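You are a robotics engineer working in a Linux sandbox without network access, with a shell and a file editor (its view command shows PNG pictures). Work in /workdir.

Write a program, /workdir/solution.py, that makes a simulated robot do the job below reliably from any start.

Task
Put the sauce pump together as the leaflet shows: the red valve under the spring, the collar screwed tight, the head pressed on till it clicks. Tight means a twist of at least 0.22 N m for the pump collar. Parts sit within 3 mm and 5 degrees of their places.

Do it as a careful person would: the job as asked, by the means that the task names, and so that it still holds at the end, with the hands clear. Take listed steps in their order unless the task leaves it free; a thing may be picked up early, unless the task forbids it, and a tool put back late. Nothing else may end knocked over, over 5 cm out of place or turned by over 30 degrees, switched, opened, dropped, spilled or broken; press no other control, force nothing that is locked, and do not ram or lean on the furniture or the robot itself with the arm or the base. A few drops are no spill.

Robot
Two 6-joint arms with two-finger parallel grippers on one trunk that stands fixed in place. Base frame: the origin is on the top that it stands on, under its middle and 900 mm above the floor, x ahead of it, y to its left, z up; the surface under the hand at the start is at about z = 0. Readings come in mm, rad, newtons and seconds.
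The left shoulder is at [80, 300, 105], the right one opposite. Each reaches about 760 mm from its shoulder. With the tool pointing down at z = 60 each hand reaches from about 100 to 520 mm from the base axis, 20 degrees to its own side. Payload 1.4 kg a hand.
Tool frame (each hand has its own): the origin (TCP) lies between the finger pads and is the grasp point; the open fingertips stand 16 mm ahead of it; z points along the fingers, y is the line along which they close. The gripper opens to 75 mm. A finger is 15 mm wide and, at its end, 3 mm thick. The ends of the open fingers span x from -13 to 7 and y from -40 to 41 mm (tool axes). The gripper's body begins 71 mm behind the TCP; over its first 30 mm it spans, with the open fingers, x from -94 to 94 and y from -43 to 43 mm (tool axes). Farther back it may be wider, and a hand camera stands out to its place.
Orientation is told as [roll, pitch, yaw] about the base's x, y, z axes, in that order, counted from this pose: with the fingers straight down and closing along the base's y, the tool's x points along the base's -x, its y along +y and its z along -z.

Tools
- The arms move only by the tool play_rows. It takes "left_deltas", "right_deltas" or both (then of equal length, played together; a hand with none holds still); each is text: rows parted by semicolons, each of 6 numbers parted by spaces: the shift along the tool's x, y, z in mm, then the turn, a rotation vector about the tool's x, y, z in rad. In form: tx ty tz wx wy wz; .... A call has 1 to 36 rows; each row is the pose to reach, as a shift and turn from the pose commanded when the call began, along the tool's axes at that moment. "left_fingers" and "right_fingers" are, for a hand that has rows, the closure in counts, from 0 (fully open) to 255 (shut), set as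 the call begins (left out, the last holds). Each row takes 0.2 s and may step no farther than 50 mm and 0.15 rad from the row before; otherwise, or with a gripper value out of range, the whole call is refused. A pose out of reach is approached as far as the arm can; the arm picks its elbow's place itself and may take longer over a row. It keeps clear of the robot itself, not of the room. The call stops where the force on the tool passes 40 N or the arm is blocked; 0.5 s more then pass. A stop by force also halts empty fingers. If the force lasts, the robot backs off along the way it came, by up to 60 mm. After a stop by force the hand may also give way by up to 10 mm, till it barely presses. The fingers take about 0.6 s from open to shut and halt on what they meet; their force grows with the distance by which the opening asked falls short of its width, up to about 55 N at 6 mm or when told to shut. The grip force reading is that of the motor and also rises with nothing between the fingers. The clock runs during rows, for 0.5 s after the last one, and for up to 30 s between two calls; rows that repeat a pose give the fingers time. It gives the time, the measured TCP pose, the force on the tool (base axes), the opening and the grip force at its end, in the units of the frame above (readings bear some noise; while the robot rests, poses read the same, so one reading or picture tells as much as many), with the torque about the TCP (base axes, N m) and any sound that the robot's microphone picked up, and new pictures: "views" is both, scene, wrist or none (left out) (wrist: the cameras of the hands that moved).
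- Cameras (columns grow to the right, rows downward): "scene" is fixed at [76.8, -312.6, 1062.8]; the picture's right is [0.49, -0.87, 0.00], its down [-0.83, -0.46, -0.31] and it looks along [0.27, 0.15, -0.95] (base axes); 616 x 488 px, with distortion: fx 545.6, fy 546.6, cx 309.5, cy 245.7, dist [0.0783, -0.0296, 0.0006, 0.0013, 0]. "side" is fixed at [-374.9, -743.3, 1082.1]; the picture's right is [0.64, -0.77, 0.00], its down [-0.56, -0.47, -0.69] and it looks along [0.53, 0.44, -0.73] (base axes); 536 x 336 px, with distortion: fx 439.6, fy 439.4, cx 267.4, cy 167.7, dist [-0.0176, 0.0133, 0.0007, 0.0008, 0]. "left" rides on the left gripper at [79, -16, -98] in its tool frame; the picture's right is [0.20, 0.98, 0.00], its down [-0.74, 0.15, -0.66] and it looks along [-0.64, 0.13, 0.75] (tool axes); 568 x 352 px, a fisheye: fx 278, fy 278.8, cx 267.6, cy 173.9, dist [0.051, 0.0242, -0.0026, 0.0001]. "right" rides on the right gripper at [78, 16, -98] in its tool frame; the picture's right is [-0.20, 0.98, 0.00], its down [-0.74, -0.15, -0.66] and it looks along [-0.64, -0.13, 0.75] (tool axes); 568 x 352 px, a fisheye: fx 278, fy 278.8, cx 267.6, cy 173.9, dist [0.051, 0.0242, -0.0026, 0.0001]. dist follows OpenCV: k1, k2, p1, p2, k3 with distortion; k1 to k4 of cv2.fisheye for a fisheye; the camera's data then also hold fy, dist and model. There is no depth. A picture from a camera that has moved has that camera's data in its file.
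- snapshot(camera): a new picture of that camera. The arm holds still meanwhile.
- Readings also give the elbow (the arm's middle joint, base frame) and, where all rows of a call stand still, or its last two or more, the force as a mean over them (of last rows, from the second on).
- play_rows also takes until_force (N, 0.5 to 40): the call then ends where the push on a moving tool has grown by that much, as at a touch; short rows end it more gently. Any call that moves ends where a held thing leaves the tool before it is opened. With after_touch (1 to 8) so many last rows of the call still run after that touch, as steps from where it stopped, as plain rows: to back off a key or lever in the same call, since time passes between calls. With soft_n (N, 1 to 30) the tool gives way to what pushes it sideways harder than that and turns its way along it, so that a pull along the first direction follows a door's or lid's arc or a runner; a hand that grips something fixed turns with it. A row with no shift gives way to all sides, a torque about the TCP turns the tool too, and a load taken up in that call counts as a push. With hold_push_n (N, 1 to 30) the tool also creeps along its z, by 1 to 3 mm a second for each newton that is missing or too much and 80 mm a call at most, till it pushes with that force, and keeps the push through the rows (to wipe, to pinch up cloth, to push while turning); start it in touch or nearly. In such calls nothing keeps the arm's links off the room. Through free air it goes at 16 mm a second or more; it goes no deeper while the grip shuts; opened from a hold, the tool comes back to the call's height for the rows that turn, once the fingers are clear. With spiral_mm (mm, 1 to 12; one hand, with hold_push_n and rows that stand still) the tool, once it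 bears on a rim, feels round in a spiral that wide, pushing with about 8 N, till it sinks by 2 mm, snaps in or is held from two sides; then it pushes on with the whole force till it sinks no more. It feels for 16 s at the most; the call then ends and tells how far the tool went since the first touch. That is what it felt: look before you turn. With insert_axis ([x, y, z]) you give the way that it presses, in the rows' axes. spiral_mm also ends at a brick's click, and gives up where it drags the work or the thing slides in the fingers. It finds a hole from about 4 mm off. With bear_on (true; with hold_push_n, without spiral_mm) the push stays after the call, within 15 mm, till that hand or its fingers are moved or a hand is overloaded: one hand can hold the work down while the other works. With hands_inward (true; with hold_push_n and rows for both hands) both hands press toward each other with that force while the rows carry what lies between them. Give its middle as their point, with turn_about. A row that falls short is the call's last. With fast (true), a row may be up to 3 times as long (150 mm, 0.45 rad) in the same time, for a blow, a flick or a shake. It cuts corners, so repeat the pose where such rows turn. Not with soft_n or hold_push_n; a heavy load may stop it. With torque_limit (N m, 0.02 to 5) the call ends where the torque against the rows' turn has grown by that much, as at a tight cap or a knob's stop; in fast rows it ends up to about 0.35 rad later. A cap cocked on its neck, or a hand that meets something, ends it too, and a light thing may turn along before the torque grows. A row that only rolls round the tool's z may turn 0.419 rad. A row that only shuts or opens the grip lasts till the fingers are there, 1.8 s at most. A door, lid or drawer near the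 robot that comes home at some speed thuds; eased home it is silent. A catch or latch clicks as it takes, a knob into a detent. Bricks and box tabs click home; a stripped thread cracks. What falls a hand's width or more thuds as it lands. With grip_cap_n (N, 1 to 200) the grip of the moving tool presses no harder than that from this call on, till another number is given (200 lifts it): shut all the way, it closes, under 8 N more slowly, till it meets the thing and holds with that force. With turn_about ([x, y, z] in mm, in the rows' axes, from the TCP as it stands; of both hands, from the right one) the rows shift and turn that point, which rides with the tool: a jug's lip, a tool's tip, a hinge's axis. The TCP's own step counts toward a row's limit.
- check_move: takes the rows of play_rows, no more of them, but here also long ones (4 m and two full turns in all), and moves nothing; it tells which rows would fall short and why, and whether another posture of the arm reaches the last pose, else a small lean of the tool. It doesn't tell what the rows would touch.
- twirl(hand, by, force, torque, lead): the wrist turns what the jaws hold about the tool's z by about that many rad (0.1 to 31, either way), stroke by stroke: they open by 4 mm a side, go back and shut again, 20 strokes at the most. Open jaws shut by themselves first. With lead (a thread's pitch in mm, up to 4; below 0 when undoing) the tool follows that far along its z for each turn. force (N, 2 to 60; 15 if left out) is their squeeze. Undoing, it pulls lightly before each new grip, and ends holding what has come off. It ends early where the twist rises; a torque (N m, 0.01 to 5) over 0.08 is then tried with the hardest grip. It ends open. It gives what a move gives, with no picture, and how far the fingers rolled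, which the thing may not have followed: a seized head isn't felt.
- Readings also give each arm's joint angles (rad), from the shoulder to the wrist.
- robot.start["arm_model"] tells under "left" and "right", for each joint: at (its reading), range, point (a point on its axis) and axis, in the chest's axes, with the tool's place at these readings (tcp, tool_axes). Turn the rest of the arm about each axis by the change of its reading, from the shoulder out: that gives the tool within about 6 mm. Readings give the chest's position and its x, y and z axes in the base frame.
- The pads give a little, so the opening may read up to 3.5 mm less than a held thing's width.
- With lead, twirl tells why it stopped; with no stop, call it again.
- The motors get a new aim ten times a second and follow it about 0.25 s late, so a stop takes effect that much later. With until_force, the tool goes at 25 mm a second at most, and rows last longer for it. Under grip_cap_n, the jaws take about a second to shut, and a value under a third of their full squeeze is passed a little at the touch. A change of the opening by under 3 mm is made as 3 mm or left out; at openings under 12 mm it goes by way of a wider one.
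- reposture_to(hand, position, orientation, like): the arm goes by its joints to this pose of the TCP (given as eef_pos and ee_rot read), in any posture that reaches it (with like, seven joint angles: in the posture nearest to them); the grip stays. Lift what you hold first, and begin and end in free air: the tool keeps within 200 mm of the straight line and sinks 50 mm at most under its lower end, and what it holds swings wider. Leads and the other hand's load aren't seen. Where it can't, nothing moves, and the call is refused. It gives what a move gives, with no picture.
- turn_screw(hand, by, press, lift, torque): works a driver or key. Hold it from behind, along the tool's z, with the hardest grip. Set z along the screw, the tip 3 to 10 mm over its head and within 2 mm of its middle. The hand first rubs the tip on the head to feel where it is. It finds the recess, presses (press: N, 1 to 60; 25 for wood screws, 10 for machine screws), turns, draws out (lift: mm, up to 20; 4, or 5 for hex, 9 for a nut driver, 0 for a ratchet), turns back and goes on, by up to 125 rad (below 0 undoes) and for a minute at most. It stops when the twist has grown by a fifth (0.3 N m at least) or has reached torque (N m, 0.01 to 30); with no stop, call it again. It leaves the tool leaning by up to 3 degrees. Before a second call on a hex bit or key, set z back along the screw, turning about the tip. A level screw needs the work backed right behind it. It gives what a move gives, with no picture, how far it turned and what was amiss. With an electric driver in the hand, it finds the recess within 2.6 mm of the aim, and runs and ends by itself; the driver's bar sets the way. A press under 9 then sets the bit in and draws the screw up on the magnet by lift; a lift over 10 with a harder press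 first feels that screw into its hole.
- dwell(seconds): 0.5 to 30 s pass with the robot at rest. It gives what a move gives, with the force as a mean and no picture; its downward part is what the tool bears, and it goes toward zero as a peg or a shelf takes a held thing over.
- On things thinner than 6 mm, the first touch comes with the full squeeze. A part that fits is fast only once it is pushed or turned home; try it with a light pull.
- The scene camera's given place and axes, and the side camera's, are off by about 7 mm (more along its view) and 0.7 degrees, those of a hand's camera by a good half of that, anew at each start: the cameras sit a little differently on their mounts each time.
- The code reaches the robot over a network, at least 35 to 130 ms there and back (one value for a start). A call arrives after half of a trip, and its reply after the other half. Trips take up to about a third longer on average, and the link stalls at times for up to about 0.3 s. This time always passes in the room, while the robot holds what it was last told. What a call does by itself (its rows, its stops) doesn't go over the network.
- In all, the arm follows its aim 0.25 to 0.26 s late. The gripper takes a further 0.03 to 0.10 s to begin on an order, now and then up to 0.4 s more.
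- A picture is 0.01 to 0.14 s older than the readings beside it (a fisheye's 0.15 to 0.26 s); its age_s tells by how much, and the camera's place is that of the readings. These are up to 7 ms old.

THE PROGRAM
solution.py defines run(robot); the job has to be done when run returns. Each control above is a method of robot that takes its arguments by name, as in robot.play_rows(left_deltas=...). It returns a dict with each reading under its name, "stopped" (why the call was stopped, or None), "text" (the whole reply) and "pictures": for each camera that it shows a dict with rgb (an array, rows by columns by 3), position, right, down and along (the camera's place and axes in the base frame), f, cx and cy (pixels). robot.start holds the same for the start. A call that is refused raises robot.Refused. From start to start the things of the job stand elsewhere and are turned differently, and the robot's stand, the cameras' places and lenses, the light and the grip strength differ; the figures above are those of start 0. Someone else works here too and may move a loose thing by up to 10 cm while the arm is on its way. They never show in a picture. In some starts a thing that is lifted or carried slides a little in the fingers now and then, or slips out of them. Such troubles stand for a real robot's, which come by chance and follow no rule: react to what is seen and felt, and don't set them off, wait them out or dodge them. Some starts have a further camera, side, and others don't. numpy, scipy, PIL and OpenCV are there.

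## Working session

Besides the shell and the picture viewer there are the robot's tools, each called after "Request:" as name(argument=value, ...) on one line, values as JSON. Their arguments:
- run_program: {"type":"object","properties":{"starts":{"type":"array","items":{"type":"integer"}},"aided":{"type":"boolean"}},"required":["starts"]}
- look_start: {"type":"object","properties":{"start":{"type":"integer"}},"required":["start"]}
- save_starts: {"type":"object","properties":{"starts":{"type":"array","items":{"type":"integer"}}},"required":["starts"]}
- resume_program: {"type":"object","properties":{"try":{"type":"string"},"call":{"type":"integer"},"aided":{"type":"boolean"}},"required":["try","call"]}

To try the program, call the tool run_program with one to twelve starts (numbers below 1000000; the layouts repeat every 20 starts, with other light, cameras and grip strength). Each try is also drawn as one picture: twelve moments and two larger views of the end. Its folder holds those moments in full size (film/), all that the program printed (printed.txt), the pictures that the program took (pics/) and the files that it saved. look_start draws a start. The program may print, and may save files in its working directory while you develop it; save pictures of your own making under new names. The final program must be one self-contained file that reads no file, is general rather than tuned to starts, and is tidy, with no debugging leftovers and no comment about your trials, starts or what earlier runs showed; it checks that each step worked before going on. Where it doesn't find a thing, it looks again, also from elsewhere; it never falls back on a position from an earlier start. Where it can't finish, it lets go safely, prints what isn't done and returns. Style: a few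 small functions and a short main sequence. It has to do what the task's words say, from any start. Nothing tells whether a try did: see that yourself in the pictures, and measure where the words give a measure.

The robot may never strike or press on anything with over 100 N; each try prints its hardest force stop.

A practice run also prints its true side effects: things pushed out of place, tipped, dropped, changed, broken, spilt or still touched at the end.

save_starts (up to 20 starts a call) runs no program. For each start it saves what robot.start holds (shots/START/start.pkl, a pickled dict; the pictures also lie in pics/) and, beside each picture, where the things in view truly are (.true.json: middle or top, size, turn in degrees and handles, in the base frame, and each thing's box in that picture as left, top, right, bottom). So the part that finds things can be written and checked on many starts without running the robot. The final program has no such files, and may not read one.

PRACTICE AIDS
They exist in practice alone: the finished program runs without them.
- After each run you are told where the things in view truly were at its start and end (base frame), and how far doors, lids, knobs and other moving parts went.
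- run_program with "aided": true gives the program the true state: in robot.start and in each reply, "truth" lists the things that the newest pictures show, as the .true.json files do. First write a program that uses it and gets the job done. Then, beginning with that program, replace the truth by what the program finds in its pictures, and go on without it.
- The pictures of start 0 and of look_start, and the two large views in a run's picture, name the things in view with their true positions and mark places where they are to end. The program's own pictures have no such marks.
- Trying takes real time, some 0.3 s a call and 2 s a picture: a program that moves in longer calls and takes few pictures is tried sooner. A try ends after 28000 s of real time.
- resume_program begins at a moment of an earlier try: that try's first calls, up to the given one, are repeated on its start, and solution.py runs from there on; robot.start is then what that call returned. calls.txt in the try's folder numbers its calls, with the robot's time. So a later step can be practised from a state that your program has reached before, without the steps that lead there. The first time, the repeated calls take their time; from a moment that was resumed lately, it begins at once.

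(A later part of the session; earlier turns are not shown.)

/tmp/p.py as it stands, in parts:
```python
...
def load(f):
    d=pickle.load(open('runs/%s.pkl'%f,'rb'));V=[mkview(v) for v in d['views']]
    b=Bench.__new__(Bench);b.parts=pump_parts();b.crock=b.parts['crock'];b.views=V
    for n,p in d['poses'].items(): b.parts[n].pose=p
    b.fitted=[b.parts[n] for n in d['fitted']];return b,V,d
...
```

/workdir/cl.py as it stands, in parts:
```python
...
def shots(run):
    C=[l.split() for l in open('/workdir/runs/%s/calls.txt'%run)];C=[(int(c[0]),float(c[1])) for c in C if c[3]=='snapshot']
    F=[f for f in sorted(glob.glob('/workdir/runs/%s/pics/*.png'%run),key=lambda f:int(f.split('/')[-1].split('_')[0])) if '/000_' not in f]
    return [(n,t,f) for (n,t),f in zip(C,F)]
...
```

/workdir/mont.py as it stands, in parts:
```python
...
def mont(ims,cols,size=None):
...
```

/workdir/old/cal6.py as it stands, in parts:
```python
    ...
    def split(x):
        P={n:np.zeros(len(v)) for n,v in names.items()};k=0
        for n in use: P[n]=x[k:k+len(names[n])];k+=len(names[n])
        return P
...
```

Request:
run_program(starts=[370,371,372,373,374,375,376,377,378,379])

```text
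start 370: the program ran to its end; ended at 2010 s after 1047 calls; force stops 0; side effects: none; picture: runs/058_start370/film.png
truly, at the start (base frame, mm): sauce crock middle [218.0, -114.0, 62.0], turned -70.0 degrees; crock lid middle [221.0, 134.0, 25.0], turned 16.0 degrees; pump barrel middle [464.0, -90.0, 16.0], turned 88.0 degrees; foot valve middle [408.0, 169.0, 20.0], turned 81.0 degrees; return spring middle [261.0, 34.0, 35.0], turned 105.0 degrees; pump plunger middle [360.0, -195.0, 60.0], turned -90.0 degrees; portion ring middle [213.0, -301.0, 18.0], turned -177.0 degrees; portion ring middle [339.0, -152.0, 18.0], turned -16.0 degrees; pump collar middle [413.0, -252.0, 25.0], turned 83.0 degrees; pump head middle [360.0, -398.0, 14.0], turned 72.0 degrees; roasted bean jar middle [360.0, 300.0, 50.0], turned -90.0 degrees; print key middle [543.0, -210.0, 79.0], slid to -0.0 (shut 0.0, open 3.0); cup of grounds middle [320.0, 430.0, 33.0], turned -90.0 degrees; sauce pump leaflet middle [548.0, 170.0, 133.0], turned -86.0 degrees; label printer middle [560.0, -170.0, 51.0], turned -90.0 degrees; label printer cover middle [611.0, -170.0, 91.0], turned to -0.0 degrees (shut 0.0, open 95.0)
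truly, at the end (base frame, mm): sauce crock middle [221.0, -114.0, 62.0], turned -70.0 degrees; crock lid middle [221.0, -114.0, 119.0], turned -70.0 degrees; pump barrel middle [222.0, -114.0, 94.0], turned 93.0 degrees; foot valve middle [222.0, -114.0, 60.0], turned 30.0 degrees; return spring middle [222.0, -113.0, 91.0], turned 124.0 degrees; pump plunger middle [221.0, -114.0, 161.0], turned -148.0 degrees; portion ring middle [220.0, -114.0, 152.0], turned 161.0 degrees; portion ring middle [221.0, -114.0, 164.0], turned -130.0 degrees; pump collar middle [221.0, -114.0, 133.0], turned 62.0 degrees; pump head middle [198.0, -122.0, 211.0], turned -70.0 degrees; sample pouch middle [270.0, -580.0, 6.0]; probe thermometer middle [199.0, 393.0, 9.0], turned -100.0 degrees; sample pouch middle [270.0, -695.0, 6.0]; cup of grounds middle [320.0, 430.0, 33.0], turned -90.0 degrees; new lot bean jar middle [370.0, 680.0, 50.0], turned -90.0 degrees
truly, parts that move: print key slides from 0 (shut) to 3 (open) mm: -0 at the start, -0 to -0 on the way, -0 at the end; label printer cover turns from 0 (shut) to 95 (open) degrees: -0 at the start, -0 to -0 on the way, -0 at the end; sealer jaw turns from -24 (shut) to 0 (open) degrees: -24 at the start, -24 to -24 on the way, -24 at the end; grinder crank turns from 0 (shut) to 360 (open) degrees: -0 at the start, -0 to -0 on the way, -0 at the end; sealer timer dial turns from 0 (shut) to 100 (open) degrees: 0 at the start, 0 to 0 on the way, 0 at the end
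The lid is in its place.
The barrel is in its place.
The valve is in its place.
The spring is in its place.
The plunger is in its place.
The collar is in its place.
The first ring is in its place.
The second ring is in its place.
The head is in its place.
The pump is together.

start 371: the program ran to its end; ended at 1801 s after 1019 calls; force stops 0; side effects: none; picture: runs/058_start371/film.png
truly, at the start (base frame, mm): sauce crock middle [346.0, -62.0, 62.0], turned 120.0 degrees; crock lid middle [243.0, 191.0, 25.0], turned 27.0 degrees; pump barrel middle [460.0, -163.0, 60.0], turned 46.0 degrees; foot valve middle [452.0, 209.0, 20.0], turned -154.0 degrees; return spring middle [361.0, -428.0, 9.0], turned -4.0 degrees; pump plunger middle [410.0, -195.0, 60.0], turned -90.0 degrees; portion ring middle [287.0, -257.0, 18.0], turned 53.0 degrees; portion ring middle [293.0, -334.0, 18.0], turned -134.0 degrees; pump collar middle [277.0, -175.0, 25.0], turned 89.0 degrees; pump head middle [197.0, -284.0, 24.0], turned -74.0 degrees; roasted bean jar middle [410.0, 301.0, 50.0], turned -88.0 degrees; cup of grounds middle [370.0, 430.0, 33.0], turned -90.0 degrees; print key middle [593.0, -210.0, 79.0], slid to -0.0 (shut 0.0, open 3.0); probe thermometer middle [249.0, 393.0, 9.0], turned -100.0 degrees; sauce pump leaflet middle [626.0, 185.0, 133.0], turned -83.0 degrees; pump drying board middle [335.0, -70.0, 14.0], turned -90.0 degrees
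truly, at the end (base frame, mm): sauce crock middle [347.0, -62.0, 62.0], turned 120.0 degrees; crock lid middle [347.0, -62.0, 119.0], turned 30.0 degrees; pump barrel middle [347.0, -62.0, 94.0], turned 76.0 degrees; foot valve middle [347.0, -62.0, 60.0], turned 99.0 degrees; return spring middle [348.0, -61.0, 91.0], turned 106.0 degrees; pump plunger middle [347.0, -62.0, 161.0], turned -60.0 degrees; portion ring middle [347.0, -61.0, 164.0], turned 126.0 degrees; portion ring middle [347.0, -61.0, 152.0], turned -31.0 degrees; pump collar middle [347.0, -62.0, 133.0], turned 31.0 degrees; pump head middle [366.0, -49.0, 214.0], turned 121.0 degrees; probe thermometer middle [249.0, 393.0, 9.0], turned -100.0 degrees; sample pouch middle [320.0, -580.0, 6.0]; sample pouch middle [320.0, -695.0, 6.0]; cup of grounds middle [370.0, 430.0, 33.0], turned -90.0 degrees; new lot bean jar middle [420.0, 680.0, 50.0], turned -90.0 degrees
truly, parts that move: print key slides from 0 (shut) to 3 (open) mm: -0 at the start, -0 to -0 on the way, -0 at the end; label printer cover turns from 0 (shut) to 95 (open) degrees: -0 at the start, -0 to -0 on the way, -0 at the end; sealer jaw turns from -24 (shut) to 0 (open) degrees: -24 at the start, -24 to -24 on the way, -24 at the end; grinder crank turns from 0 (shut) to 360 (open) degrees: -0 at the start, -0 to -0 on the way, -0 at the end; sealer timer dial turns from 0 (shut) to 100 (open) degrees: 0 at the start, 0 to 0 on the way, 0 at the end
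Looking again, as the lid is not where it was.
The lid is in its place.
The barrel is in its place.
The valve is in its place.
Looking again, as the spring slipped out of the fingers.
The spring is in its place.
The plunger is in its place.
The collar is in its place.
The first ring is in its place.
The second ring is in its place.
The head is in its place.
The pump is together.

start 372: the program ran to its end; ended at 2348 s after 1431 calls; force stops 0; side effects: pump head is still touched; picture: runs/058_start372/film.png
truly, at the start (base frame, mm): sauce crock middle [191.0, -205.0, 60.0], turned 85.0 degrees; crock lid middle [275.0, 108.0, 25.0], turned -22.0 degrees; pump barrel middle [321.0, -33.0, 60.0], turned 81.0 degrees; foot valve middle [496.0, 134.0, 8.0], turned -56.0 degrees; return spring middle [500.0, -31.0, 9.0], turned -96.0 degrees; pump plunger middle [410.0, -195.0, 60.0], turned -90.0 degrees; portion ring middle [302.0, -232.0, 18.0], turned 13.0 degrees; portion ring middle [313.0, -284.0, 18.0], turned 144.0 degrees; pump collar middle [353.0, -96.0, 25.0], turned 11.0 degrees; pump head middle [444.0, -321.0, 24.0], turned 34.0 degrees; roasted bean jar middle [410.0, 300.0, 50.0], turned -90.0 degrees; cup of grounds middle [370.0, 430.0, 33.0], turned -90.0 degrees; print key middle [593.0, -210.0, 79.0], slid to -0.0 (shut 0.0, open 3.0); probe thermometer middle [249.0, 393.0, 9.0], turned -100.0 degrees; sauce pump leaflet middle [636.0, 173.0, 133.0], turned -83.0 degrees; pump drying board middle [335.0, -70.0, 14.0], turned -90.0 degrees
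truly, at the end (base frame, mm): sauce crock middle [276.0, -96.0, 62.0], turned 90.0 degrees; crock lid middle [276.0, -95.0, 119.0], turned 0.0 degrees; pump barrel middle [276.0, -95.0, 94.0], turned 35.0 degrees; foot valve middle [276.0, -95.0, 60.0], turned -100.0 degrees; return spring middle [275.0, -95.0, 91.0], turned 80.0 degrees; pump plunger middle [275.0, -95.0, 162.0], turned -87.0 degrees; portion ring middle [275.0, -95.0, 164.0], turned -27.0 degrees; portion ring middle [275.0, -95.0, 152.0], turned 98.0 degrees; pump collar middle [276.0, -95.0, 133.0], turned 4.0 degrees; pump head middle [379.0, 4.0, 676.0], turned 94.0 degrees; teal t-shirt middle [98.0, 684.0, 32.0], its own corners (two of the hem, then the upper outer ends) [[19.0, 679.0, 1.0], [91.0, 689.0, 1.0], [148.0, 586.0, 1.0], [43.0, 761.0, 1.0]], the middle of its top edge [182.0, 662.0, 5.0], 20% lying open; bench brush middle [250.0, 620.0, 7.0], turned -82.0 degrees; probe thermometer middle [249.0, 393.0, 9.0], turned -100.0 degrees; cup of grounds middle [370.0, 430.0, 33.0], turned -90.0 degrees
truly, parts that move: print key slides from 0 (shut) to 3 (open) mm: -0 at the start, -0 to -0 on the way, -0 at the end; label printer cover turns from 0 (shut) to 95 (open) degrees: -0 at the start, -0 to -0 on the way, -0 at the end; sealer jaw turns from -24 (shut) to 0 (open) degrees: -24 at the start, -24 to -24 on the way, -24 at the end; grinder crank turns from 0 (shut) to 360 (open) degrees: -0 at the start, -0 to -0 on the way, -0 at the end
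The lid is in its place.
The barrel is in its place.
The valve is in its place.
The spring is in its place.
The plunger is in its place.
The collar is in its place.
The first ring is in its place.
The second ring is in its place.
Looking again, as the plunger is not where it was.
  r = _umath_linalg.det(a, signature=signature)
Looking again, as SVD did not converge.
Looking again, as SVD did not converge.
Looking again, as SVD did not converge.
Looking again, as SVD did not converge.
Looking again, as SVD did not converge.
Looking again, as SVD did not converge.
Looking again, as SVD did not converge.
Looking again, as SVD did not converge.
Looking again, as SVD did not converge.
Looking again, as SVD did not converge.
Looking again, as SVD did not converge.
Stopping, as the head would not go into its place. Not done: head.
The hands may not be clear, as SVD did not converge.

start 373: the program ran to its end; ended at 1454 s after 863 calls; force stops 0; side effects: none; picture: runs/058_start373/film.png
truly, at the start (base frame, mm): sauce crock middle [307.0, 19.0, 62.0], turned -90.0 degrees; crock lid middle [193.0, 233.0, 24.0], turned -95.0 degrees; pump barrel middle [327.0, 193.0, 60.0], turned 126.0 degrees; foot valve middle [396.0, 188.0, 20.0], turned 20.0 degrees; return spring middle [444.0, 46.0, 35.0], turned 96.0 degrees; pump plunger middle [408.0, -105.0, 60.0], turned -90.0 degrees; portion ring middle [212.0, -191.0, 18.0], turned 4.0 degrees; portion ring middle [481.0, 88.0, 12.0], turned 95.0 degrees; pump collar middle [227.0, -97.0, 25.0], turned 165.0 degrees; pump head middle [398.0, -294.0, 24.0], turned -56.0 degrees; roasted bean jar middle [410.0, 400.0, 50.0], turned -90.0 degrees; sample pouch middle [320.0, -480.0, 6.0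]; cup of grounds middle [370.0, 530.0, 33.0], turned -90.0 degrees; sauce pump leaflet middle [649.0, 227.0, 133.0], turned -89.0 degrees; sealer jaw middle [640.0, -401.0, 160.0], turned to -24.0 degrees (shut -24.0, open 0.0); print key middle [593.0, -110.0, 79.0], slid to -0.0 (shut 0.0, open 3.0)
truly, at the end (base frame, mm): sauce crock middle [309.0, 19.0, 62.0], turned -90.0 degrees; crock lid middle [309.0, 19.0, 119.0], turned 1.0 degrees; pump barrel middle [310.0, 19.0, 94.0], turned 54.0 degrees; foot valve middle [310.0, 19.0, 60.0], turned 36.0 degrees; return spring middle [311.0, 19.0, 91.0], turned 158.0 degrees; pump plunger middle [310.0, 19.0, 161.0], turned -134.0 degrees; portion ring middle [309.0, 19.0, 152.0], turned -11.0 degrees; portion ring middle [309.0, 19.0, 164.0], turned -18.0 degrees; pump collar middle [309.0, 19.0, 133.0], turned 98.0 degrees; pump head middle [285.0, 18.0, 213.0], turned -89.0 degrees; probe thermometer middle [249.0, 493.0, 9.0], turned -100.0 degrees; teal t-shirt middle [98.0, 784.0, 32.0], its own corners (two of the hem, then the upper outer ends) [[19.0, 779.0, 1.0], [91.0, 789.0, 1.0], [148.0, 686.0, 1.0], [43.0, 861.0, 1.0]], the middle of its top edge [182.0, 762.0, 5.0], 20% lying open; bench brush middle [250.0, 720.0, 7.0], turned -82.0 degrees; sample pouch middle [320.0, -595.0, 6.0]; sample pouch middle [320.0, -480.0, 6.0]; cup of grounds middle [370.0, 530.0, 33.0], turned -90.0 degrees
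truly, parts that move: sealer jaw turns from -24 (shut) to 0 (open) degrees: -24 at the start, -24 to -24 on the way, -24 at the end; print key slides from 0 (shut) to 3 (open) mm: -0 at the start, -0 to -0 on the way, -0 at the end; sealer timer dial turns from 0 (shut) to 100 (open) degrees: 0 at the start, 0 to 0 on the way, 0 at the end; label printer cover turns from 0 (shut) to 95 (open) degrees: -0 at the start, -0 to -0 on the way, -0 at the end; grinder crank turns from 0 (shut) to 360 (open) degrees: -0 at the start, -0 to -0 on the way, -0 at the end
The lid is in its place.
The barrel is in its place.
The valve is in its place.
The spring is in its place.
The plunger is in its place.
The collar is in its place.
The first ring is in its place.
Looking again, as something is in the fingers' way.
The second ring is in its place.
The head is in its place.
The pump is together.

start 374: the program ran to its end; ended at 1592 s after 959 calls; force stops 0; side effects: none; picture: runs/058_start374/film.png
truly, at the start (base frame, mm): sauce crock middle [336.0, -98.0, 62.0], turned -175.0 degrees; crock lid middle [229.0, 88.0, 25.0], turned 97.0 degrees; pump barrel middle [400.0, 122.0, 60.0], turned -46.0 degrees; foot valve middle [452.0, -203.0, 20.0], turned 51.0 degrees; return spring middle [472.0, -300.0, 35.0], turned -64.0 degrees; pump plunger middle [421.0, -253.0, 60.0], turned -90.0 degrees; portion ring middle [198.0, -353.0, 12.0], turned -97.0 degrees; portion ring middle [455.0, -405.0, 18.0], turned -165.0 degrees; pump collar middle [341.0, -223.0, 25.0], turned 77.0 degrees; pump head middle [372.0, -367.0, 24.0], turned 128.0 degrees; roasted bean jar middle [410.0, 250.0, 50.0], turned -90.0 degrees; cup of grounds middle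 [370.0, 380.0, 33.0], turned -90.0 degrees; print key middle [593.0, -260.0, 79.0], slid to -0.0 (shut 0.0, open 3.0); probe thermometer middle [249.0, 343.0, 9.0], turned -100.0 degrees; pump drying board middle [346.0, -128.0, 14.0], turned -90.0 degrees; label printer middle [610.0, -220.0, 51.0], turned -90.0 degrees
truly, at the end (base frame, mm): sauce crock middle [338.0, -97.0, 62.0], turned -175.0 degrees; crock lid middle [339.0, -97.0, 119.0], turned 95.0 degrees; pump barrel middle [339.0, -96.0, 94.0], turned -57.0 degrees; foot valve middle [339.0, -97.0, 60.0], turned 44.0 degrees; return spring middle [339.0, -96.0, 91.0], turned -84.0 degrees; pump plunger middle [339.0, -97.0, 161.0], turned -116.0 degrees; portion ring middle [339.0, -97.0, 164.0], turned 53.0 degrees; portion ring middle [339.0, -97.0, 152.0], turned -70.0 degrees; pump collar middle [339.0, -97.0, 133.0], turned 42.0 degrees; pump head middle [337.0, -73.0, 213.0], turned -176.0 degrees; teal t-shirt middle [98.0, 634.0, 32.0], its own corners (two of the hem, then the upper outer ends) [[19.0, 629.0, 1.0], [91.0, 639.0, 1.0], [148.0, 536.0, 1.0], [43.0, 711.0, 1.0]], the middle of its top edge [182.0, 612.0, 5.0], 20% lying open; bench brush middle [250.0, 570.0, 7.0], turned -82.0 degrees; sample pouch middle [320.0, -630.0, 6.0]; probe thermometer middle [249.0, 343.0, 9.0], turned -100.0 degrees; sample pouch middle [320.0, -745.0, 6.0]; cup of grounds middle [370.0, 380.0, 33.0], turned -90.0 degrees
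truly, parts that move: print key slides from 0 (shut) to 3 (open) mm: -0 at the start, -0 to -0 on the way, -0 at the end; label printer cover turns from 0 (shut) to 95 (open) degrees: -0 at the start, -0 to -0 on the way, -0 at the end; sealer jaw turns from -24 (shut) to 0 (open) degrees: -24 at the start, -24 to -24 on the way, -24 at the end; grinder crank turns from 0 (shut) to 360 (open) degrees: -0 at the start, -0 to -0 on the way, -0 at the end
The lid is in its place.
The barrel is in its place.
The valve is in its place.
The spring is in its place.
The plunger is in its place.
The collar is in its place.
The first ring is in its place.
The second ring is in its place.
The head is in its place.
The pump is together.

start 375: the program ran to its end; ended at 1682 s after 942 calls; force stops 0; side effects: none; picture: runs/058_start375/film.png
truly, at the start (base frame, mm): sauce crock middle [298.0, 22.0, 62.0], turned -89.0 degrees; crock lid middle [241.0, 262.0, 25.0], turned -47.0 degrees; pump barrel middle [437.0, 176.0, 60.0], turned 75.0 degrees; foot valve middle [445.0, 279.0, 20.0], turned 36.0 degrees; return spring middle [334.0, -158.0, 35.0], turned -177.0 degrees; pump plunger middle [399.0, -102.0, 60.0], turned -89.0 degrees; portion ring middle [469.0, -140.0, 12.0], turned 89.0 degrees; portion ring middle [313.0, -283.0, 18.0], turned -16.0 degrees; pump collar middle [234.0, -137.0, 25.0], turned -26.0 degrees; pump head middle [398.0, 17.0, 24.0], turned -156.0 degrees; roasted bean jar middle [410.0, 400.0, 50.0], turned -90.0 degrees; sample pouch middle [320.0, -480.0, 6.0]; sauce pump leaflet middle [640.0, 257.0, 133.0], turned -98.0 degrees; cup of grounds middle [370.0, 530.0, 33.0], turned -90.0 degrees; sealer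 jaw middle [640.0, -401.0, 160.0], turned to -24.0 degrees (shut -24.0, open 0.0); print key middle [593.0, -110.0, 79.0], slid to -0.0 (shut 0.0, open 3.0)
truly, at the end (base frame, mm): sauce crock middle [300.0, 22.0, 62.0], turned -89.0 degrees; crock lid middle [300.0, 23.0, 119.0], turned 1.0 degrees; pump barrel middle [300.0, 23.0, 94.0], turned 16.0 degrees; foot valve middle [300.0, 23.0, 60.0], turned 2.0 degrees; return spring middle [301.0, 23.0, 91.0], turned 140.0 degrees; pump plunger middle [300.0, 22.0, 161.0], turned -133.0 degrees; portion ring middle [300.0, 23.0, 164.0], turned 91.0 degrees; portion ring middle [301.0, 23.0, 152.0], turned -43.0 degrees; pump collar middle [300.0, 23.0, 133.0], turned -29.0 degrees; pump head middle [276.0, 22.0, 211.0], turned -89.0 degrees; teal t-shirt middle [98.0, 784.0, 32.0], its own corners (two of the hem, then the upper outer ends) [[19.0, 779.0, 1.0], [91.0, 789.0, 1.0], [148.0, 686.0, 1.0], [43.0, 861.0, 1.0]], the middle of its top edge [182.0, 762.0, 5.0], 20% lying open; probe thermometer middle [249.0, 493.0, 9.0], turned -100.0 degrees; bench brush middle [250.0, 720.0, 7.0], turned -82.0 degrees; sample pouch middle [320.0, -595.0, 6.0]; sample pouch middle [320.0, -480.0, 6.0]; cup of grounds middle [370.0, 530.0, 33.0], turned -90.0 degrees
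truly, parts that move: sealer jaw turns from -24 (shut) to 0 (open) degrees: -24 at the start, -24 to -24 on the way, -24 at the end; print key slides from 0 (shut) to 3 (open) mm: -0 at the start, -0 to -0 on the way, -0 at the end; label printer cover turns from 0 (shut) to 95 (open) degrees: -0 at the start, -0 to -0 on the way, -0 at the end; grinder crank turns from 0 (shut) to 360 (open) degrees: -0 at the start, -0 to -0 on the way, -0 at the end; sealer timer dial turns from 0 (shut) to 100 (open) degrees: 0 at the start, 0 to 0 on the way, 0 at the end; ethiopia drawer slides from 0 (shut) to 240 (open) mm: 0 at the start, 0 to 0 on the way, 0 at the end
The lid is in its place.
The barrel is in its place.
Looking again, as the valve is not where it was.
The valve is in its place.
The spring is in its place.
The plunger is in its place.
The collar is in its place.
The first ring is in its place.
The second ring is in its place.
The head is in its place.
The pump is together.

start 376: the program ran to its end; ended at 2110 s after 1247 calls; force stops 0; side effects: none; picture: runs/058_start376/film.png
truly, at the start (base frame, mm): sauce crock middle [313.0, -236.0, 62.0], turned -53.0 degrees; crock lid middle [215.0, 5.0, 25.0], turned 136.0 degrees; pump barrel middle [494.0, 32.0, 22.0], turned -47.0 degrees; foot valve middle [343.0, 62.0, 20.0], turned -167.0 degrees; return spring middle [239.0, -448.0, 35.0], turned 126.0 degrees; pump plunger middle [399.0, -353.0, 60.0], turned -89.0 degrees; portion ring middle [427.0, -226.0, 18.0], turned 10.0 degrees; portion ring middle [422.0, -312.0, 18.0], turned 126.0 degrees; pump collar middle [315.0, -117.0, 25.0], turned -94.0 degrees; pump head middle [480.0, -500.0, 17.0], turned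 80.0 degrees; roasted bean jar middle [410.0, 150.0, 50.0], turned -90.0 degrees; cup of grounds middle [370.0, 280.0, 33.0], turned -90.0 degrees; pump drying board middle [322.0, -230.0, 14.0], turned -89.0 degrees; probe thermometer middle [249.0, 243.0, 9.0], turned -100.0 degrees; print key middle [593.0, -360.0, 79.0], slid to -0.0 (shut 0.0, open 3.0); label printer middle [610.0, -320.0, 51.0], turned -90.0 degrees
truly, at the end (base frame, mm): sauce crock middle [316.0, -235.0, 62.0], turned -53.0 degrees; crock lid middle [317.0, -235.0, 119.0], turned 37.0 degrees; pump barrel middle [318.0, -235.0, 94.0], turned 14.0 degrees; foot valve middle [318.0, -235.0, 60.0], turned 110.0 degrees; return spring middle [318.0, -236.0, 91.0], turned 98.0 degrees; pump plunger middle [317.0, -235.0, 161.0], turned -135.0 degrees; portion ring middle [317.0, -236.0, 152.0], turned 130.0 degrees; portion ring middle [316.0, -235.0, 164.0], turned 105.0 degrees; pump collar middle [317.0, -235.0, 133.0], turned -27.0 degrees; pump head middle [298.0, -250.0, 212.0], turned -52.0 degrees; teal t-shirt middle [98.0, 534.0, 32.0], its own corners (two of the hem, then the upper outer ends) [[19.0, 529.0, 1.0], [91.0, 539.0, 1.0], [148.0, 436.0, 1.0], [43.0, 611.0, 1.0]], the middle of its top edge [182.0, 512.0, 5.0], 20% lying open; bench brush middle [250.0, 470.0, 7.0], turned -82.0 degrees; sample pouch middle [320.0, -730.0, 6.0]; probe thermometer middle [249.0, 243.0, 9.0], turned -100.0 degrees; new lot bean jar middle [420.0, 530.0, 50.0], turned -90.0 degrees
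truly, parts that move: print key slides from 0 (shut) to 3 (open) mm: -0 at the start, -0 to -0 on the way, -0 at the end; label printer cover turns from 0 (shut) to 95 (open) degrees: -0 at the start, -0 to -0 on the way, -0 at the end; grinder crank turns from 0 (shut) to 360 (open) degrees: -0 at the start, -0 to -0 on the way, -0 at the end; sealer jaw turns from -24 (shut) to 0 (open) degrees: -24 at the start, -24 to -24 on the way, -24 at the end
The lid is in its place.
The barrel is in its place.
The valve is in its place.
Looking again, as the spring does not go in.
The spring is in its place.
The plunger is in its place.
The collar is in its place.
The first ring is in its place.
The second ring is in its place.
The head is in its place.
The pump is together.

start 377: the program ran to its end; ended at 1697 s after 944 calls; force stops 0; side effects: none; picture: runs/058_start377/film.png
truly, at the start (base frame, mm): sauce crock middle [241.0, 35.0, 62.0], turned -68.0 degrees; crock lid middle [198.0, 260.0, 24.0], turned 80.0 degrees; pump barrel middle [455.0, 163.0, 60.0], turned 38.0 degrees; foot valve middle [491.0, 87.0, 8.0], turned -34.0 degrees; return spring middle [240.0, -64.0, 35.0], turned -144.0 degrees; pump plunger middle [410.0, -95.0, 60.0], turned -90.0 degrees; portion ring middle [422.0, 47.0, 18.0], turned 178.0 degrees; portion ring middle [355.0, -34.0, 18.0], turned -73.0 degrees; pump collar middle [258.0, -156.0, 25.0], turned -178.0 degrees; pump head middle [346.0, -251.0, 24.0], turned 74.0 degrees; roasted bean jar middle [410.0, 400.0, 50.0], turned -90.0 degrees; sauce pump leaflet middle [608.0, 290.0, 133.0], turned -90.0 degrees; sample pouch middle [320.0, -480.0, 6.0]; cup of grounds middle [370.0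, 530.0, 33.0], turned -90.0 degrees; sealer jaw middle [640.0, -401.0, 160.0], turned to -24.0 degrees (shut -24.0, open 0.0); print key middle [593.0, -110.0, 79.0], slid to -0.0 (shut 0.0, open 3.0)
truly, at the end (base frame, mm): sauce crock middle [244.0, 36.0, 62.0], turned -70.0 degrees; crock lid middle [244.0, 36.0, 119.0], turned 110.0 degrees; pump barrel middle [245.0, 36.0, 94.0], turned -16.0 degrees; foot valve middle [245.0, 36.0, 60.0], turned -78.0 degrees; pump plunger middle [244.0, 36.0, 161.0], turned -42.0 degrees; portion ring middle [245.0, 36.0, 152.0], turned 110.0 degrees; portion ring middle [245.0, 36.0, 164.0], turned -101.0 degrees; pump collar middle [244.0, 36.0, 133.0], turned 163.0 degrees; pump head middle [222.0, 27.0, 211.0], turned -70.0 degrees; teal t-shirt middle [98.0, 784.0, 32.0], its own corners (two of the hem, then the upper outer ends) [[19.0, 779.0, 1.0], [91.0, 789.0, 1.0], [148.0, 686.0, 1.0], [43.0, 861.0, 1.0]], the middle of its top edge [182.0, 762.0, 5.0], 20% lying open; probe thermometer middle [249.0, 493.0, 9.0], turned -100.0 degrees; bench brush middle [250.0, 720.0, 7.0], turned -82.0 degrees; sample pouch middle [320.0, -595.0, 6.0]; sample pouch middle [320.0, -480.0, 6.0]; cup of grounds middle [370.0, 530.0, 33.0], turned -90.0 degrees
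truly, parts that move: sealer jaw turns from -24 (shut) to 0 (open) degrees: -24 at the start, -24 to -24 on the way, -24 at the end; print key slides from 0 (shut) to 3 (open) mm: -0 at the start, -0 to -0 on the way, -0 at the end; sealer timer dial turns from 0 (shut) to 100 (open) degrees: 0 at the start, 0 to 0 on the way, 0 at the end; label printer cover turns from 0 (shut) to 95 (open) degrees: -0 at the start, -0 to -0 on the way, -0 at the end; grinder crank turns from 0 (shut) to 360 (open) degrees: -0 at the start, -0 to -0 on the way, -0 at the end
The lid is in its place.
The barrel is in its place.
Looking again, as the valve is not where it was.
Looking again, as the fingers did not close on the part as they should.
The valve is in its place.
The spring is in its place.
The plunger is in its place.
The collar is in its place.
The first ring is in its place.
The second ring is in its place.
The head is in its place.
The pump is together.

start 378: the program ran to its end; ended at 1479 s after 884 calls; force stops 0; side effects: none; picture: runs/058_start378/film.png
truly, at the start (base frame, mm): sauce crock middle [255.0, 120.0, 62.0], turned 24.0 degrees; crock lid middle [279.0, 394.0, 25.0], turned 12.0 degrees; pump barrel middle [446.0, 143.0, 60.0], turned -99.0 degrees; foot valve middle [453.0, 94.0, 20.0], turned 148.0 degrees; return spring middle [343.0, -84.0, 35.0], turned -62.0 degrees; pump plunger middle [412.0, -1.0, 60.0], turned -89.0 degrees; portion ring middle [447.0, -182.0, 18.0], turned 33.0 degrees; portion ring middle [306.0, -147.0, 18.0], turned 45.0 degrees; pump collar middle [373.0, 204.0, 25.0], turned 14.0 degrees; pump head middle [262.0, -96.0, 24.0], turned -93.0 degrees; sample pouch middle [320.0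, -380.0, 6.0]; pump drying board middle [335.0, 123.0, 14.0], turned -89.0 degrees; roasted bean jar middle [410.0, 500.0, 50.0], turned -90.0 degrees; sauce pump leaflet middle [619.0, 347.0, 133.0], turned -88.0 degrees; sealer jaw middle [640.0, -301.0, 160.0], turned to -24.0 degrees (shut -24.0, open 0.0); sample pouch middle [320.0, -495.0, 6.0]
truly, at the end (base frame, mm): sauce crock middle [257.0, 119.0, 62.0], turned 24.0 degrees; crock lid middle [258.0, 119.0, 119.0], turned 24.0 degrees; pump barrel middle [258.0, 119.0, 94.0], turned -169.0 degrees; foot valve middle [258.0, 119.0, 60.0], turned 83.0 degrees; return spring middle [259.0, 118.0, 91.0], turned -102.0 degrees; pump plunger middle [258.0, 119.0, 161.0], turned -152.0 degrees; portion ring middle [258.0, 118.0, 152.0], turned 133.0 degrees; portion ring middle [258.0, 118.0, 164.0], turned 36.0 degrees; pump collar middle [258.0, 119.0, 133.0], turned 74.0 degrees; pump head middle [268.0, 97.0, 212.0], turned 24.0 degrees; probe thermometer middle [249.0, 593.0, 9.0], turned -100.0 degrees; sample pouch middle [320.0, -495.0, 6.0]; sample pouch middle [320.0, -380.0, 6.0]; cup of grounds middle [370.0, 630.0, 33.0], turned -90.0 degrees; roasted bean jar middle [410.0, 500.0, 50.0], turned -90.0 degrees; bench brush middle [250.0, 820.0, 7.0], turned -82.0 degrees
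truly, parts that move: sealer jaw turns from -24 (shut) to 0 (open) degrees: -24 at the start, -24 to -24 on the way, -24 at the end; sealer timer dial turns from 0 (shut) to 100 (open) degrees: 0 at the start, 0 to 0 on the way, 0 at the end; print key slides from 0 (shut) to 3 (open) mm: -0 at the start, -0 to -0 on the way, -0 at the end; label printer cover turns from 0 (shut) to 95 (open) degrees: -0 at the start, -0 to -0 on the way, -0 at the end
The lid is in its place.
The barrel is in its place.
The valve is in its place.
The spring is in its place.
The plunger is in its place.
The collar is in its place.
Looking again, as the other hand cannot watch the pump.
The first ring is in its place.
The second ring is in its place.
The head is in its place.
The pump is together.

start 379: the program ran to its end; ended at 1309 s after 823 calls; force stops 0; side effects: none; picture: runs/058_start379/film.png
truly, at the start (base frame, mm): sauce crock middle [261.0, 34.0, 62.0], turned 159.0 degrees; crock lid middle [227.0, 350.0, 25.0], turned 97.0 degrees; pump barrel middle [408.0, -53.0, 60.0], turned 53.0 degrees; foot valve middle [346.0, 413.0, 20.0], turned 134.0 degrees; return spring middle [472.0, -138.0, 35.0], turned 82.0 degrees; pump plunger middle [426.0, 1.0, 60.0], turned -91.0 degrees; portion ring middle [449.0, 122.0, 18.0], turned -78.0 degrees; portion ring middle [461.0, 50.0, 18.0], turned 28.0 degrees; pump collar middle [329.0, 236.0, 25.0], turned 94.0 degrees; pump head middle [287.0, -92.0, 24.0], turned 74.0 degrees; sample pouch middle [320.0, -380.0, 6.0]; pump drying board middle [353.0, 127.0, 14.0], turned -91.0 degrees; roasted bean jar middle [410.0, 500.0, 50.0], turned -90.0 degrees; sauce pump leaflet middle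 [637.0, 325.0, 133.0], turned -91.0 degrees; sealer jaw middle [640.0, -301.0, 160.0], turned to -24.0 degrees (shut -24.0, open 0.0); sample pouch middle [320.0, -495.0, 6.0]
truly, at the end (base frame, mm): sauce crock middle [262.0, 34.0, 62.0], turned 159.0 degrees; crock lid middle [262.0, 35.0, 119.0], turned -21.0 degrees; pump barrel middle [262.0, 35.0, 94.0], turned 48.0 degrees; foot valve middle [262.0, 34.0, 60.0], turned 36.0 degrees; pump plunger middle [261.0, 34.0, 161.0], turned -65.0 degrees; portion ring middle [262.0, 35.0, 152.0], turned -110.0 degrees; portion ring middle [262.0, 35.0, 164.0], turned 67.0 degrees; pump collar middle [262.0, 35.0, 133.0], turned 80.0 degrees; pump head middle [269.0, 57.0, 213.0], turned 161.0 degrees; probe thermometer middle [249.0, 593.0, 9.0], turned -100.0 degrees; sample pouch middle [320.0, -495.0, 6.0]; cup of grounds middle [370.0, 630.0, 33.0], turned -90.0 degrees; teal t-shirt middle [98.0, 884.0, 32.0], its own corners (two of the hem, then the upper outer ends) [[19.0, 879.0, 1.0], [91.0, 889.0, 1.0], [148.0, 786.0, 1.0], [43.0, 961.0, 1.0]], the middle of its top edge [182.0, 862.0, 5.0], 20% lying open; bench brush middle [250.0, 820.0, 7.0], turned -82.0 degrees; sample pouch middle [320.0, -380.0, 6.0]; roasted bean jar middle [410.0, 500.0, 50.0], turned -90.0 degrees
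truly, parts that move: sealer jaw turns from -24 (shut) to 0 (open) degrees: -24 at the start, -24 to -24 on the way, -24 at the end; print key slides from 0 (shut) to 3 (open) mm: -0 at the start, -0 to -0 on the way, -0 at the end; label printer cover turns from 0 (shut) to 95 (open) degrees: -0 at the start, -0 to -0 on the way, -0 at the end; sealer timer dial turns from 0 (shut) to 100 (open) degrees: 0 at the start, 0 to 0 on the way, 0 at the end
The lid is in its place.
The barrel is in its place.
The valve is in its place.
The spring is in its place.
The plunger is in its place.
The collar is in its place.
Looking again, as the first ring slipped out of the fingers.
The first ring is in its place.
The second ring is in its place.
The head is in its place.
The pump is together.
```

```bash
cd /workdir; ls -l --time-style=+%H:%M runs/058_start37*/printed.txt | awk '{print $6}' | xargs; ls runs/058_start372 | head; wc -l runs/058_start372/calls.txt; tail -75 runs/058_start372/calls.txt | cut -c1-140 | awk '{printf "%s | ", $0} END {print ""}' | cut -c1-2500; cat cl.py | cut -c1-200
```

```text
05:16 05:08 05:46 04:58 05:04 05:06 05:22 05:04 05:06 04:56
calls.txt
film
film.png
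pics
printed.txt
solution.py
1431 runs/058_start372/calls.txt
1357 2249.2 s play_rows | 1358 2250.1 s play_rows | 1359 2251.1 s play_rows | 1360 2252.1 s play_rows | 1361 2253.7 s play_rows | 1362 2254.6 s play_rows | 1363 2262.0 s play_rows | 1364 2263.0 s play_rows | 1365 2263.9 s play_rows | 1366 2264.9 s play_rows | 1367 2265.9 s play_rows | 1368 2266.9 s play_rows | 1369 2268.0 s play_rows | 1370 2269.0 s play_rows | 1371 2270.0 s play_rows | 1372 2271.0 s play_rows | 1373 2271.9 s play_rows | 1374 2272.9 s play_rows | 1375 2273.9 s play_rows | 1376 2274.9 s play_rows | 1377 2276.2 s play_rows | 1378 2276.3 s snapshot | 1379 2276.4 s snapshot | 1380 2279.0 s play_rows | 1381 2280.4 s play_rows | 1382 2282.2 s play_rows | 1383 2282.3 s snapshot | 1384 2282.3 s snapshot | 1385 2284.9 s play_rows | 1386 2286.7 s play_rows | 1387 2286.8 s snapshot | 1388 2286.8 s snapshot | 1389 2288.1 s play_rows | 1390 2289.9 s play_rows | 1391 2290.0 s snapshot | 1392 2290.0 s snapshot | 1393 2291.4 s play_rows | 1394 2293.1 s play_rows | 1395 2293.2 s snapshot | 1396 2293.3 s snapshot | 1397 2295.4 s play_rows | 1398 2296.2 s play_rows | 1399 2297.1 s play_rows | 1400 2298.1 s play_rows | 1401 2299.1 s play_rows | 1402 2300.2 s play_rows | 1403 2301.0 s play_rows | 1404 2302.4 s play_rows | 1405 2303.6 s play_rows | 1406 2304.7 s play_rows | 1407 2312.3 s play_rows | 1408 2313.5 s play_rows | 1409 2315.7 s play_rows | 1410 2317.0 s play_rows | 1411 2324.8 s play_rows | 1412 2326.2 s play_rows | 1413 2326.2 s snapshot | 1414 2326.3 s snapshot | 1415 2328.0 s play_rows | 1416 2329.0 s play_rows | 1417 2329.8 s play_rows | 1418 2329.8 s check_move | 1419 2333.6 s play_rows | 1420 2337.4 s play_rows | 1421 2338.4 s play_rows | 1422 2339.3 s play_rows | 1423 2340.3 s play_rows | 1424 2341.3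 s play_rows | 1425 2342.3 s play_rows | 1426 2343.2 s play_rows | 1427 2344.3 s play_rows | 1428 2345.3 s play_rows | 1429 2346.3 s play_rows | 1430 2347.2 s play_rows | 1431 2348.2 s play_rows | 
# pictures of a clean run by call number
from exp import *
import json
def shots(run):
    C=[l.split() for l in open('/workdir/runs/%s/calls.txt'%run)];C=[(int(c[0]),float(c[1])) for c in C if c[3]=='snapshot']
    F=[f for f in sorted(glob.glob('/workdir/runs/%s/pics/*.png'%run),key=lambda f:int(f.split('/')[-1].split('_')[0])) if '/000_' not in f]
    return [(n,t,f) for (n,t),f in zip(C,F)]
def crop(f,c,half,size=260,txt=''):
    d=json.load(open(f[:-3]+'json'));d['rgb']=cv2.imread(f)[:,:,::-1].copy();v=View('x',d,camera_pose(d),{},{},np.ones(3))
    im=overlay(v,[],c,half,size);cv2.putText(im,txt,(3,14),0,.45,(255,255,255),1);return im
if __name__=='__main__':
    run,a,b,c,half=sys.argv[1],float(sys.argv[2]),float(sys.argv[3]),eval(sys.argv[4]),float(sys.argv[5])
    L=[s for s in shots(run) if a<=s[1]<=b]
    cv2.imwrite('v/a.jpg',mont([crop(f,c,half,220,'%d %.0fs %s'%(n,t,f.split('_')[-1][:-4])) for n,t,f in L],6));print(len(L))
```

View /workdir/runs/058_start372/film.png

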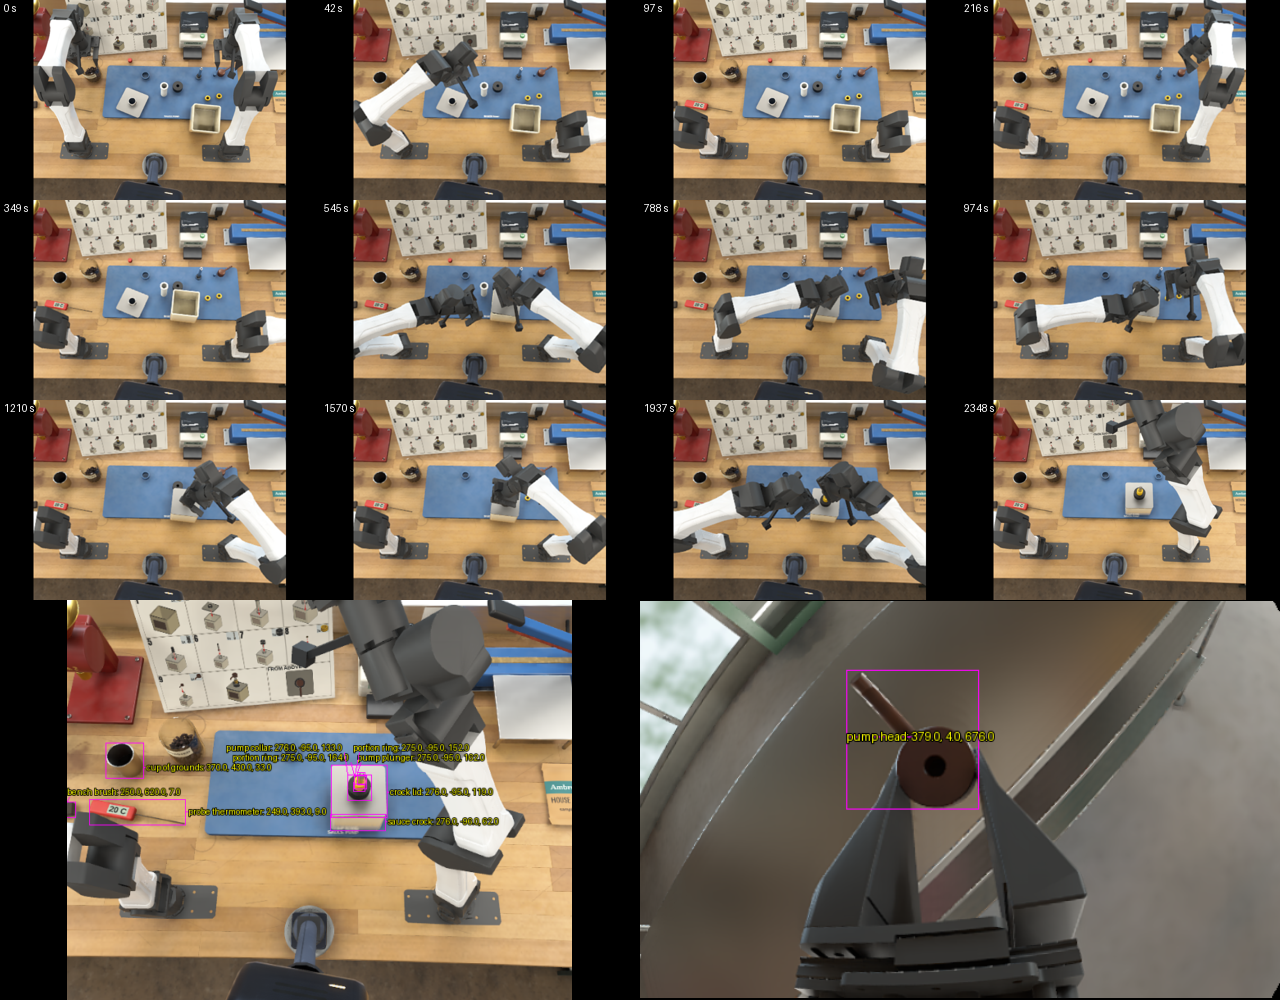

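```bash
cd /workdir && python - <<'EOF'
from cl import *
L=[s for s in shots('058_start372') if s[1]>1990]
print([(n,int(t),f.split('_')[-1][0]) for n,t,f in L])
ims=[]
for n,t,f in L[-30:]:
    im=cv2.resize(cv2.imread(f),(320,200));cv2.putText(im,'%d %.0fs %s'%(n,t,f.split('_')[-1][:-4]),(3,14),0,.5,(0,255,255),1);ims.append(im)
cv2.imwrite('v/a.jpg',mont(ims,5))
for n,t,f in L[-6:]:
    d=json.load(open(f[:-3]+'json'));print(n,f.split('_')[-1],np.round(d['position']),np.round(d['along'],2))
EOF
```

```text
[(1173, 2030, 'r'), (1174, 2030, 'l'), (1178, 2037, 'r'), (1179, 2037, 'l'), (1182, 2041, 'r'), (1183, 2041, 'l'), (1186, 2044, 'r'), (1187, 2044, 'l'), (1190, 2048, 'r'), (1191, 2048, 'l'), (1245, 2116, 'r'), (1246, 2116, 'l'), (1250, 2121, 'r'), (1251, 2121, 'l'), (1254, 2125, 'r'), (1255, 2125, 'l'), (1310, 2195, 'r'), (1311, 2195, 'l'), (1315, 2200, 'r'), (1316, 2200, 'l'), (1318, 2202, 'r'), (1319, 2203, 'l'), (1322, 2206, 'r'), (1323, 2206, 'l'), (1378, 2276, 'r'), (1379, 2276, 'l'), (1383, 2282, 'r'), (1384, 2282, 'l'), (1387, 2286, 'r'), (1388, 2286, 'l'), (1391, 2290, 'r'), (1392, 2290, 'l'), (1395, 2293, 'r'), (1396, 2293, 'l'), (1413, 2326, 'r'), (1414, 2326, 'l')]
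1391 right.png [ 178. -150.  115.] [0.52 0.18 0.83]
1392 left.png [114.  75. 285.] [ 0.63 -0.78 -0.04]
1395 right.png [ 178. -151.  118.] [0.51 0.17 0.84]
1396 left.png [114.  75. 285.] [ 0.63 -0.78 -0.04]
1413 right.png [288.  -4. 528.] [ 0.46 -0.07  0.88]
1414 left.png [115.  75. 285.] [ 0.63 -0.77 -0.03]
```

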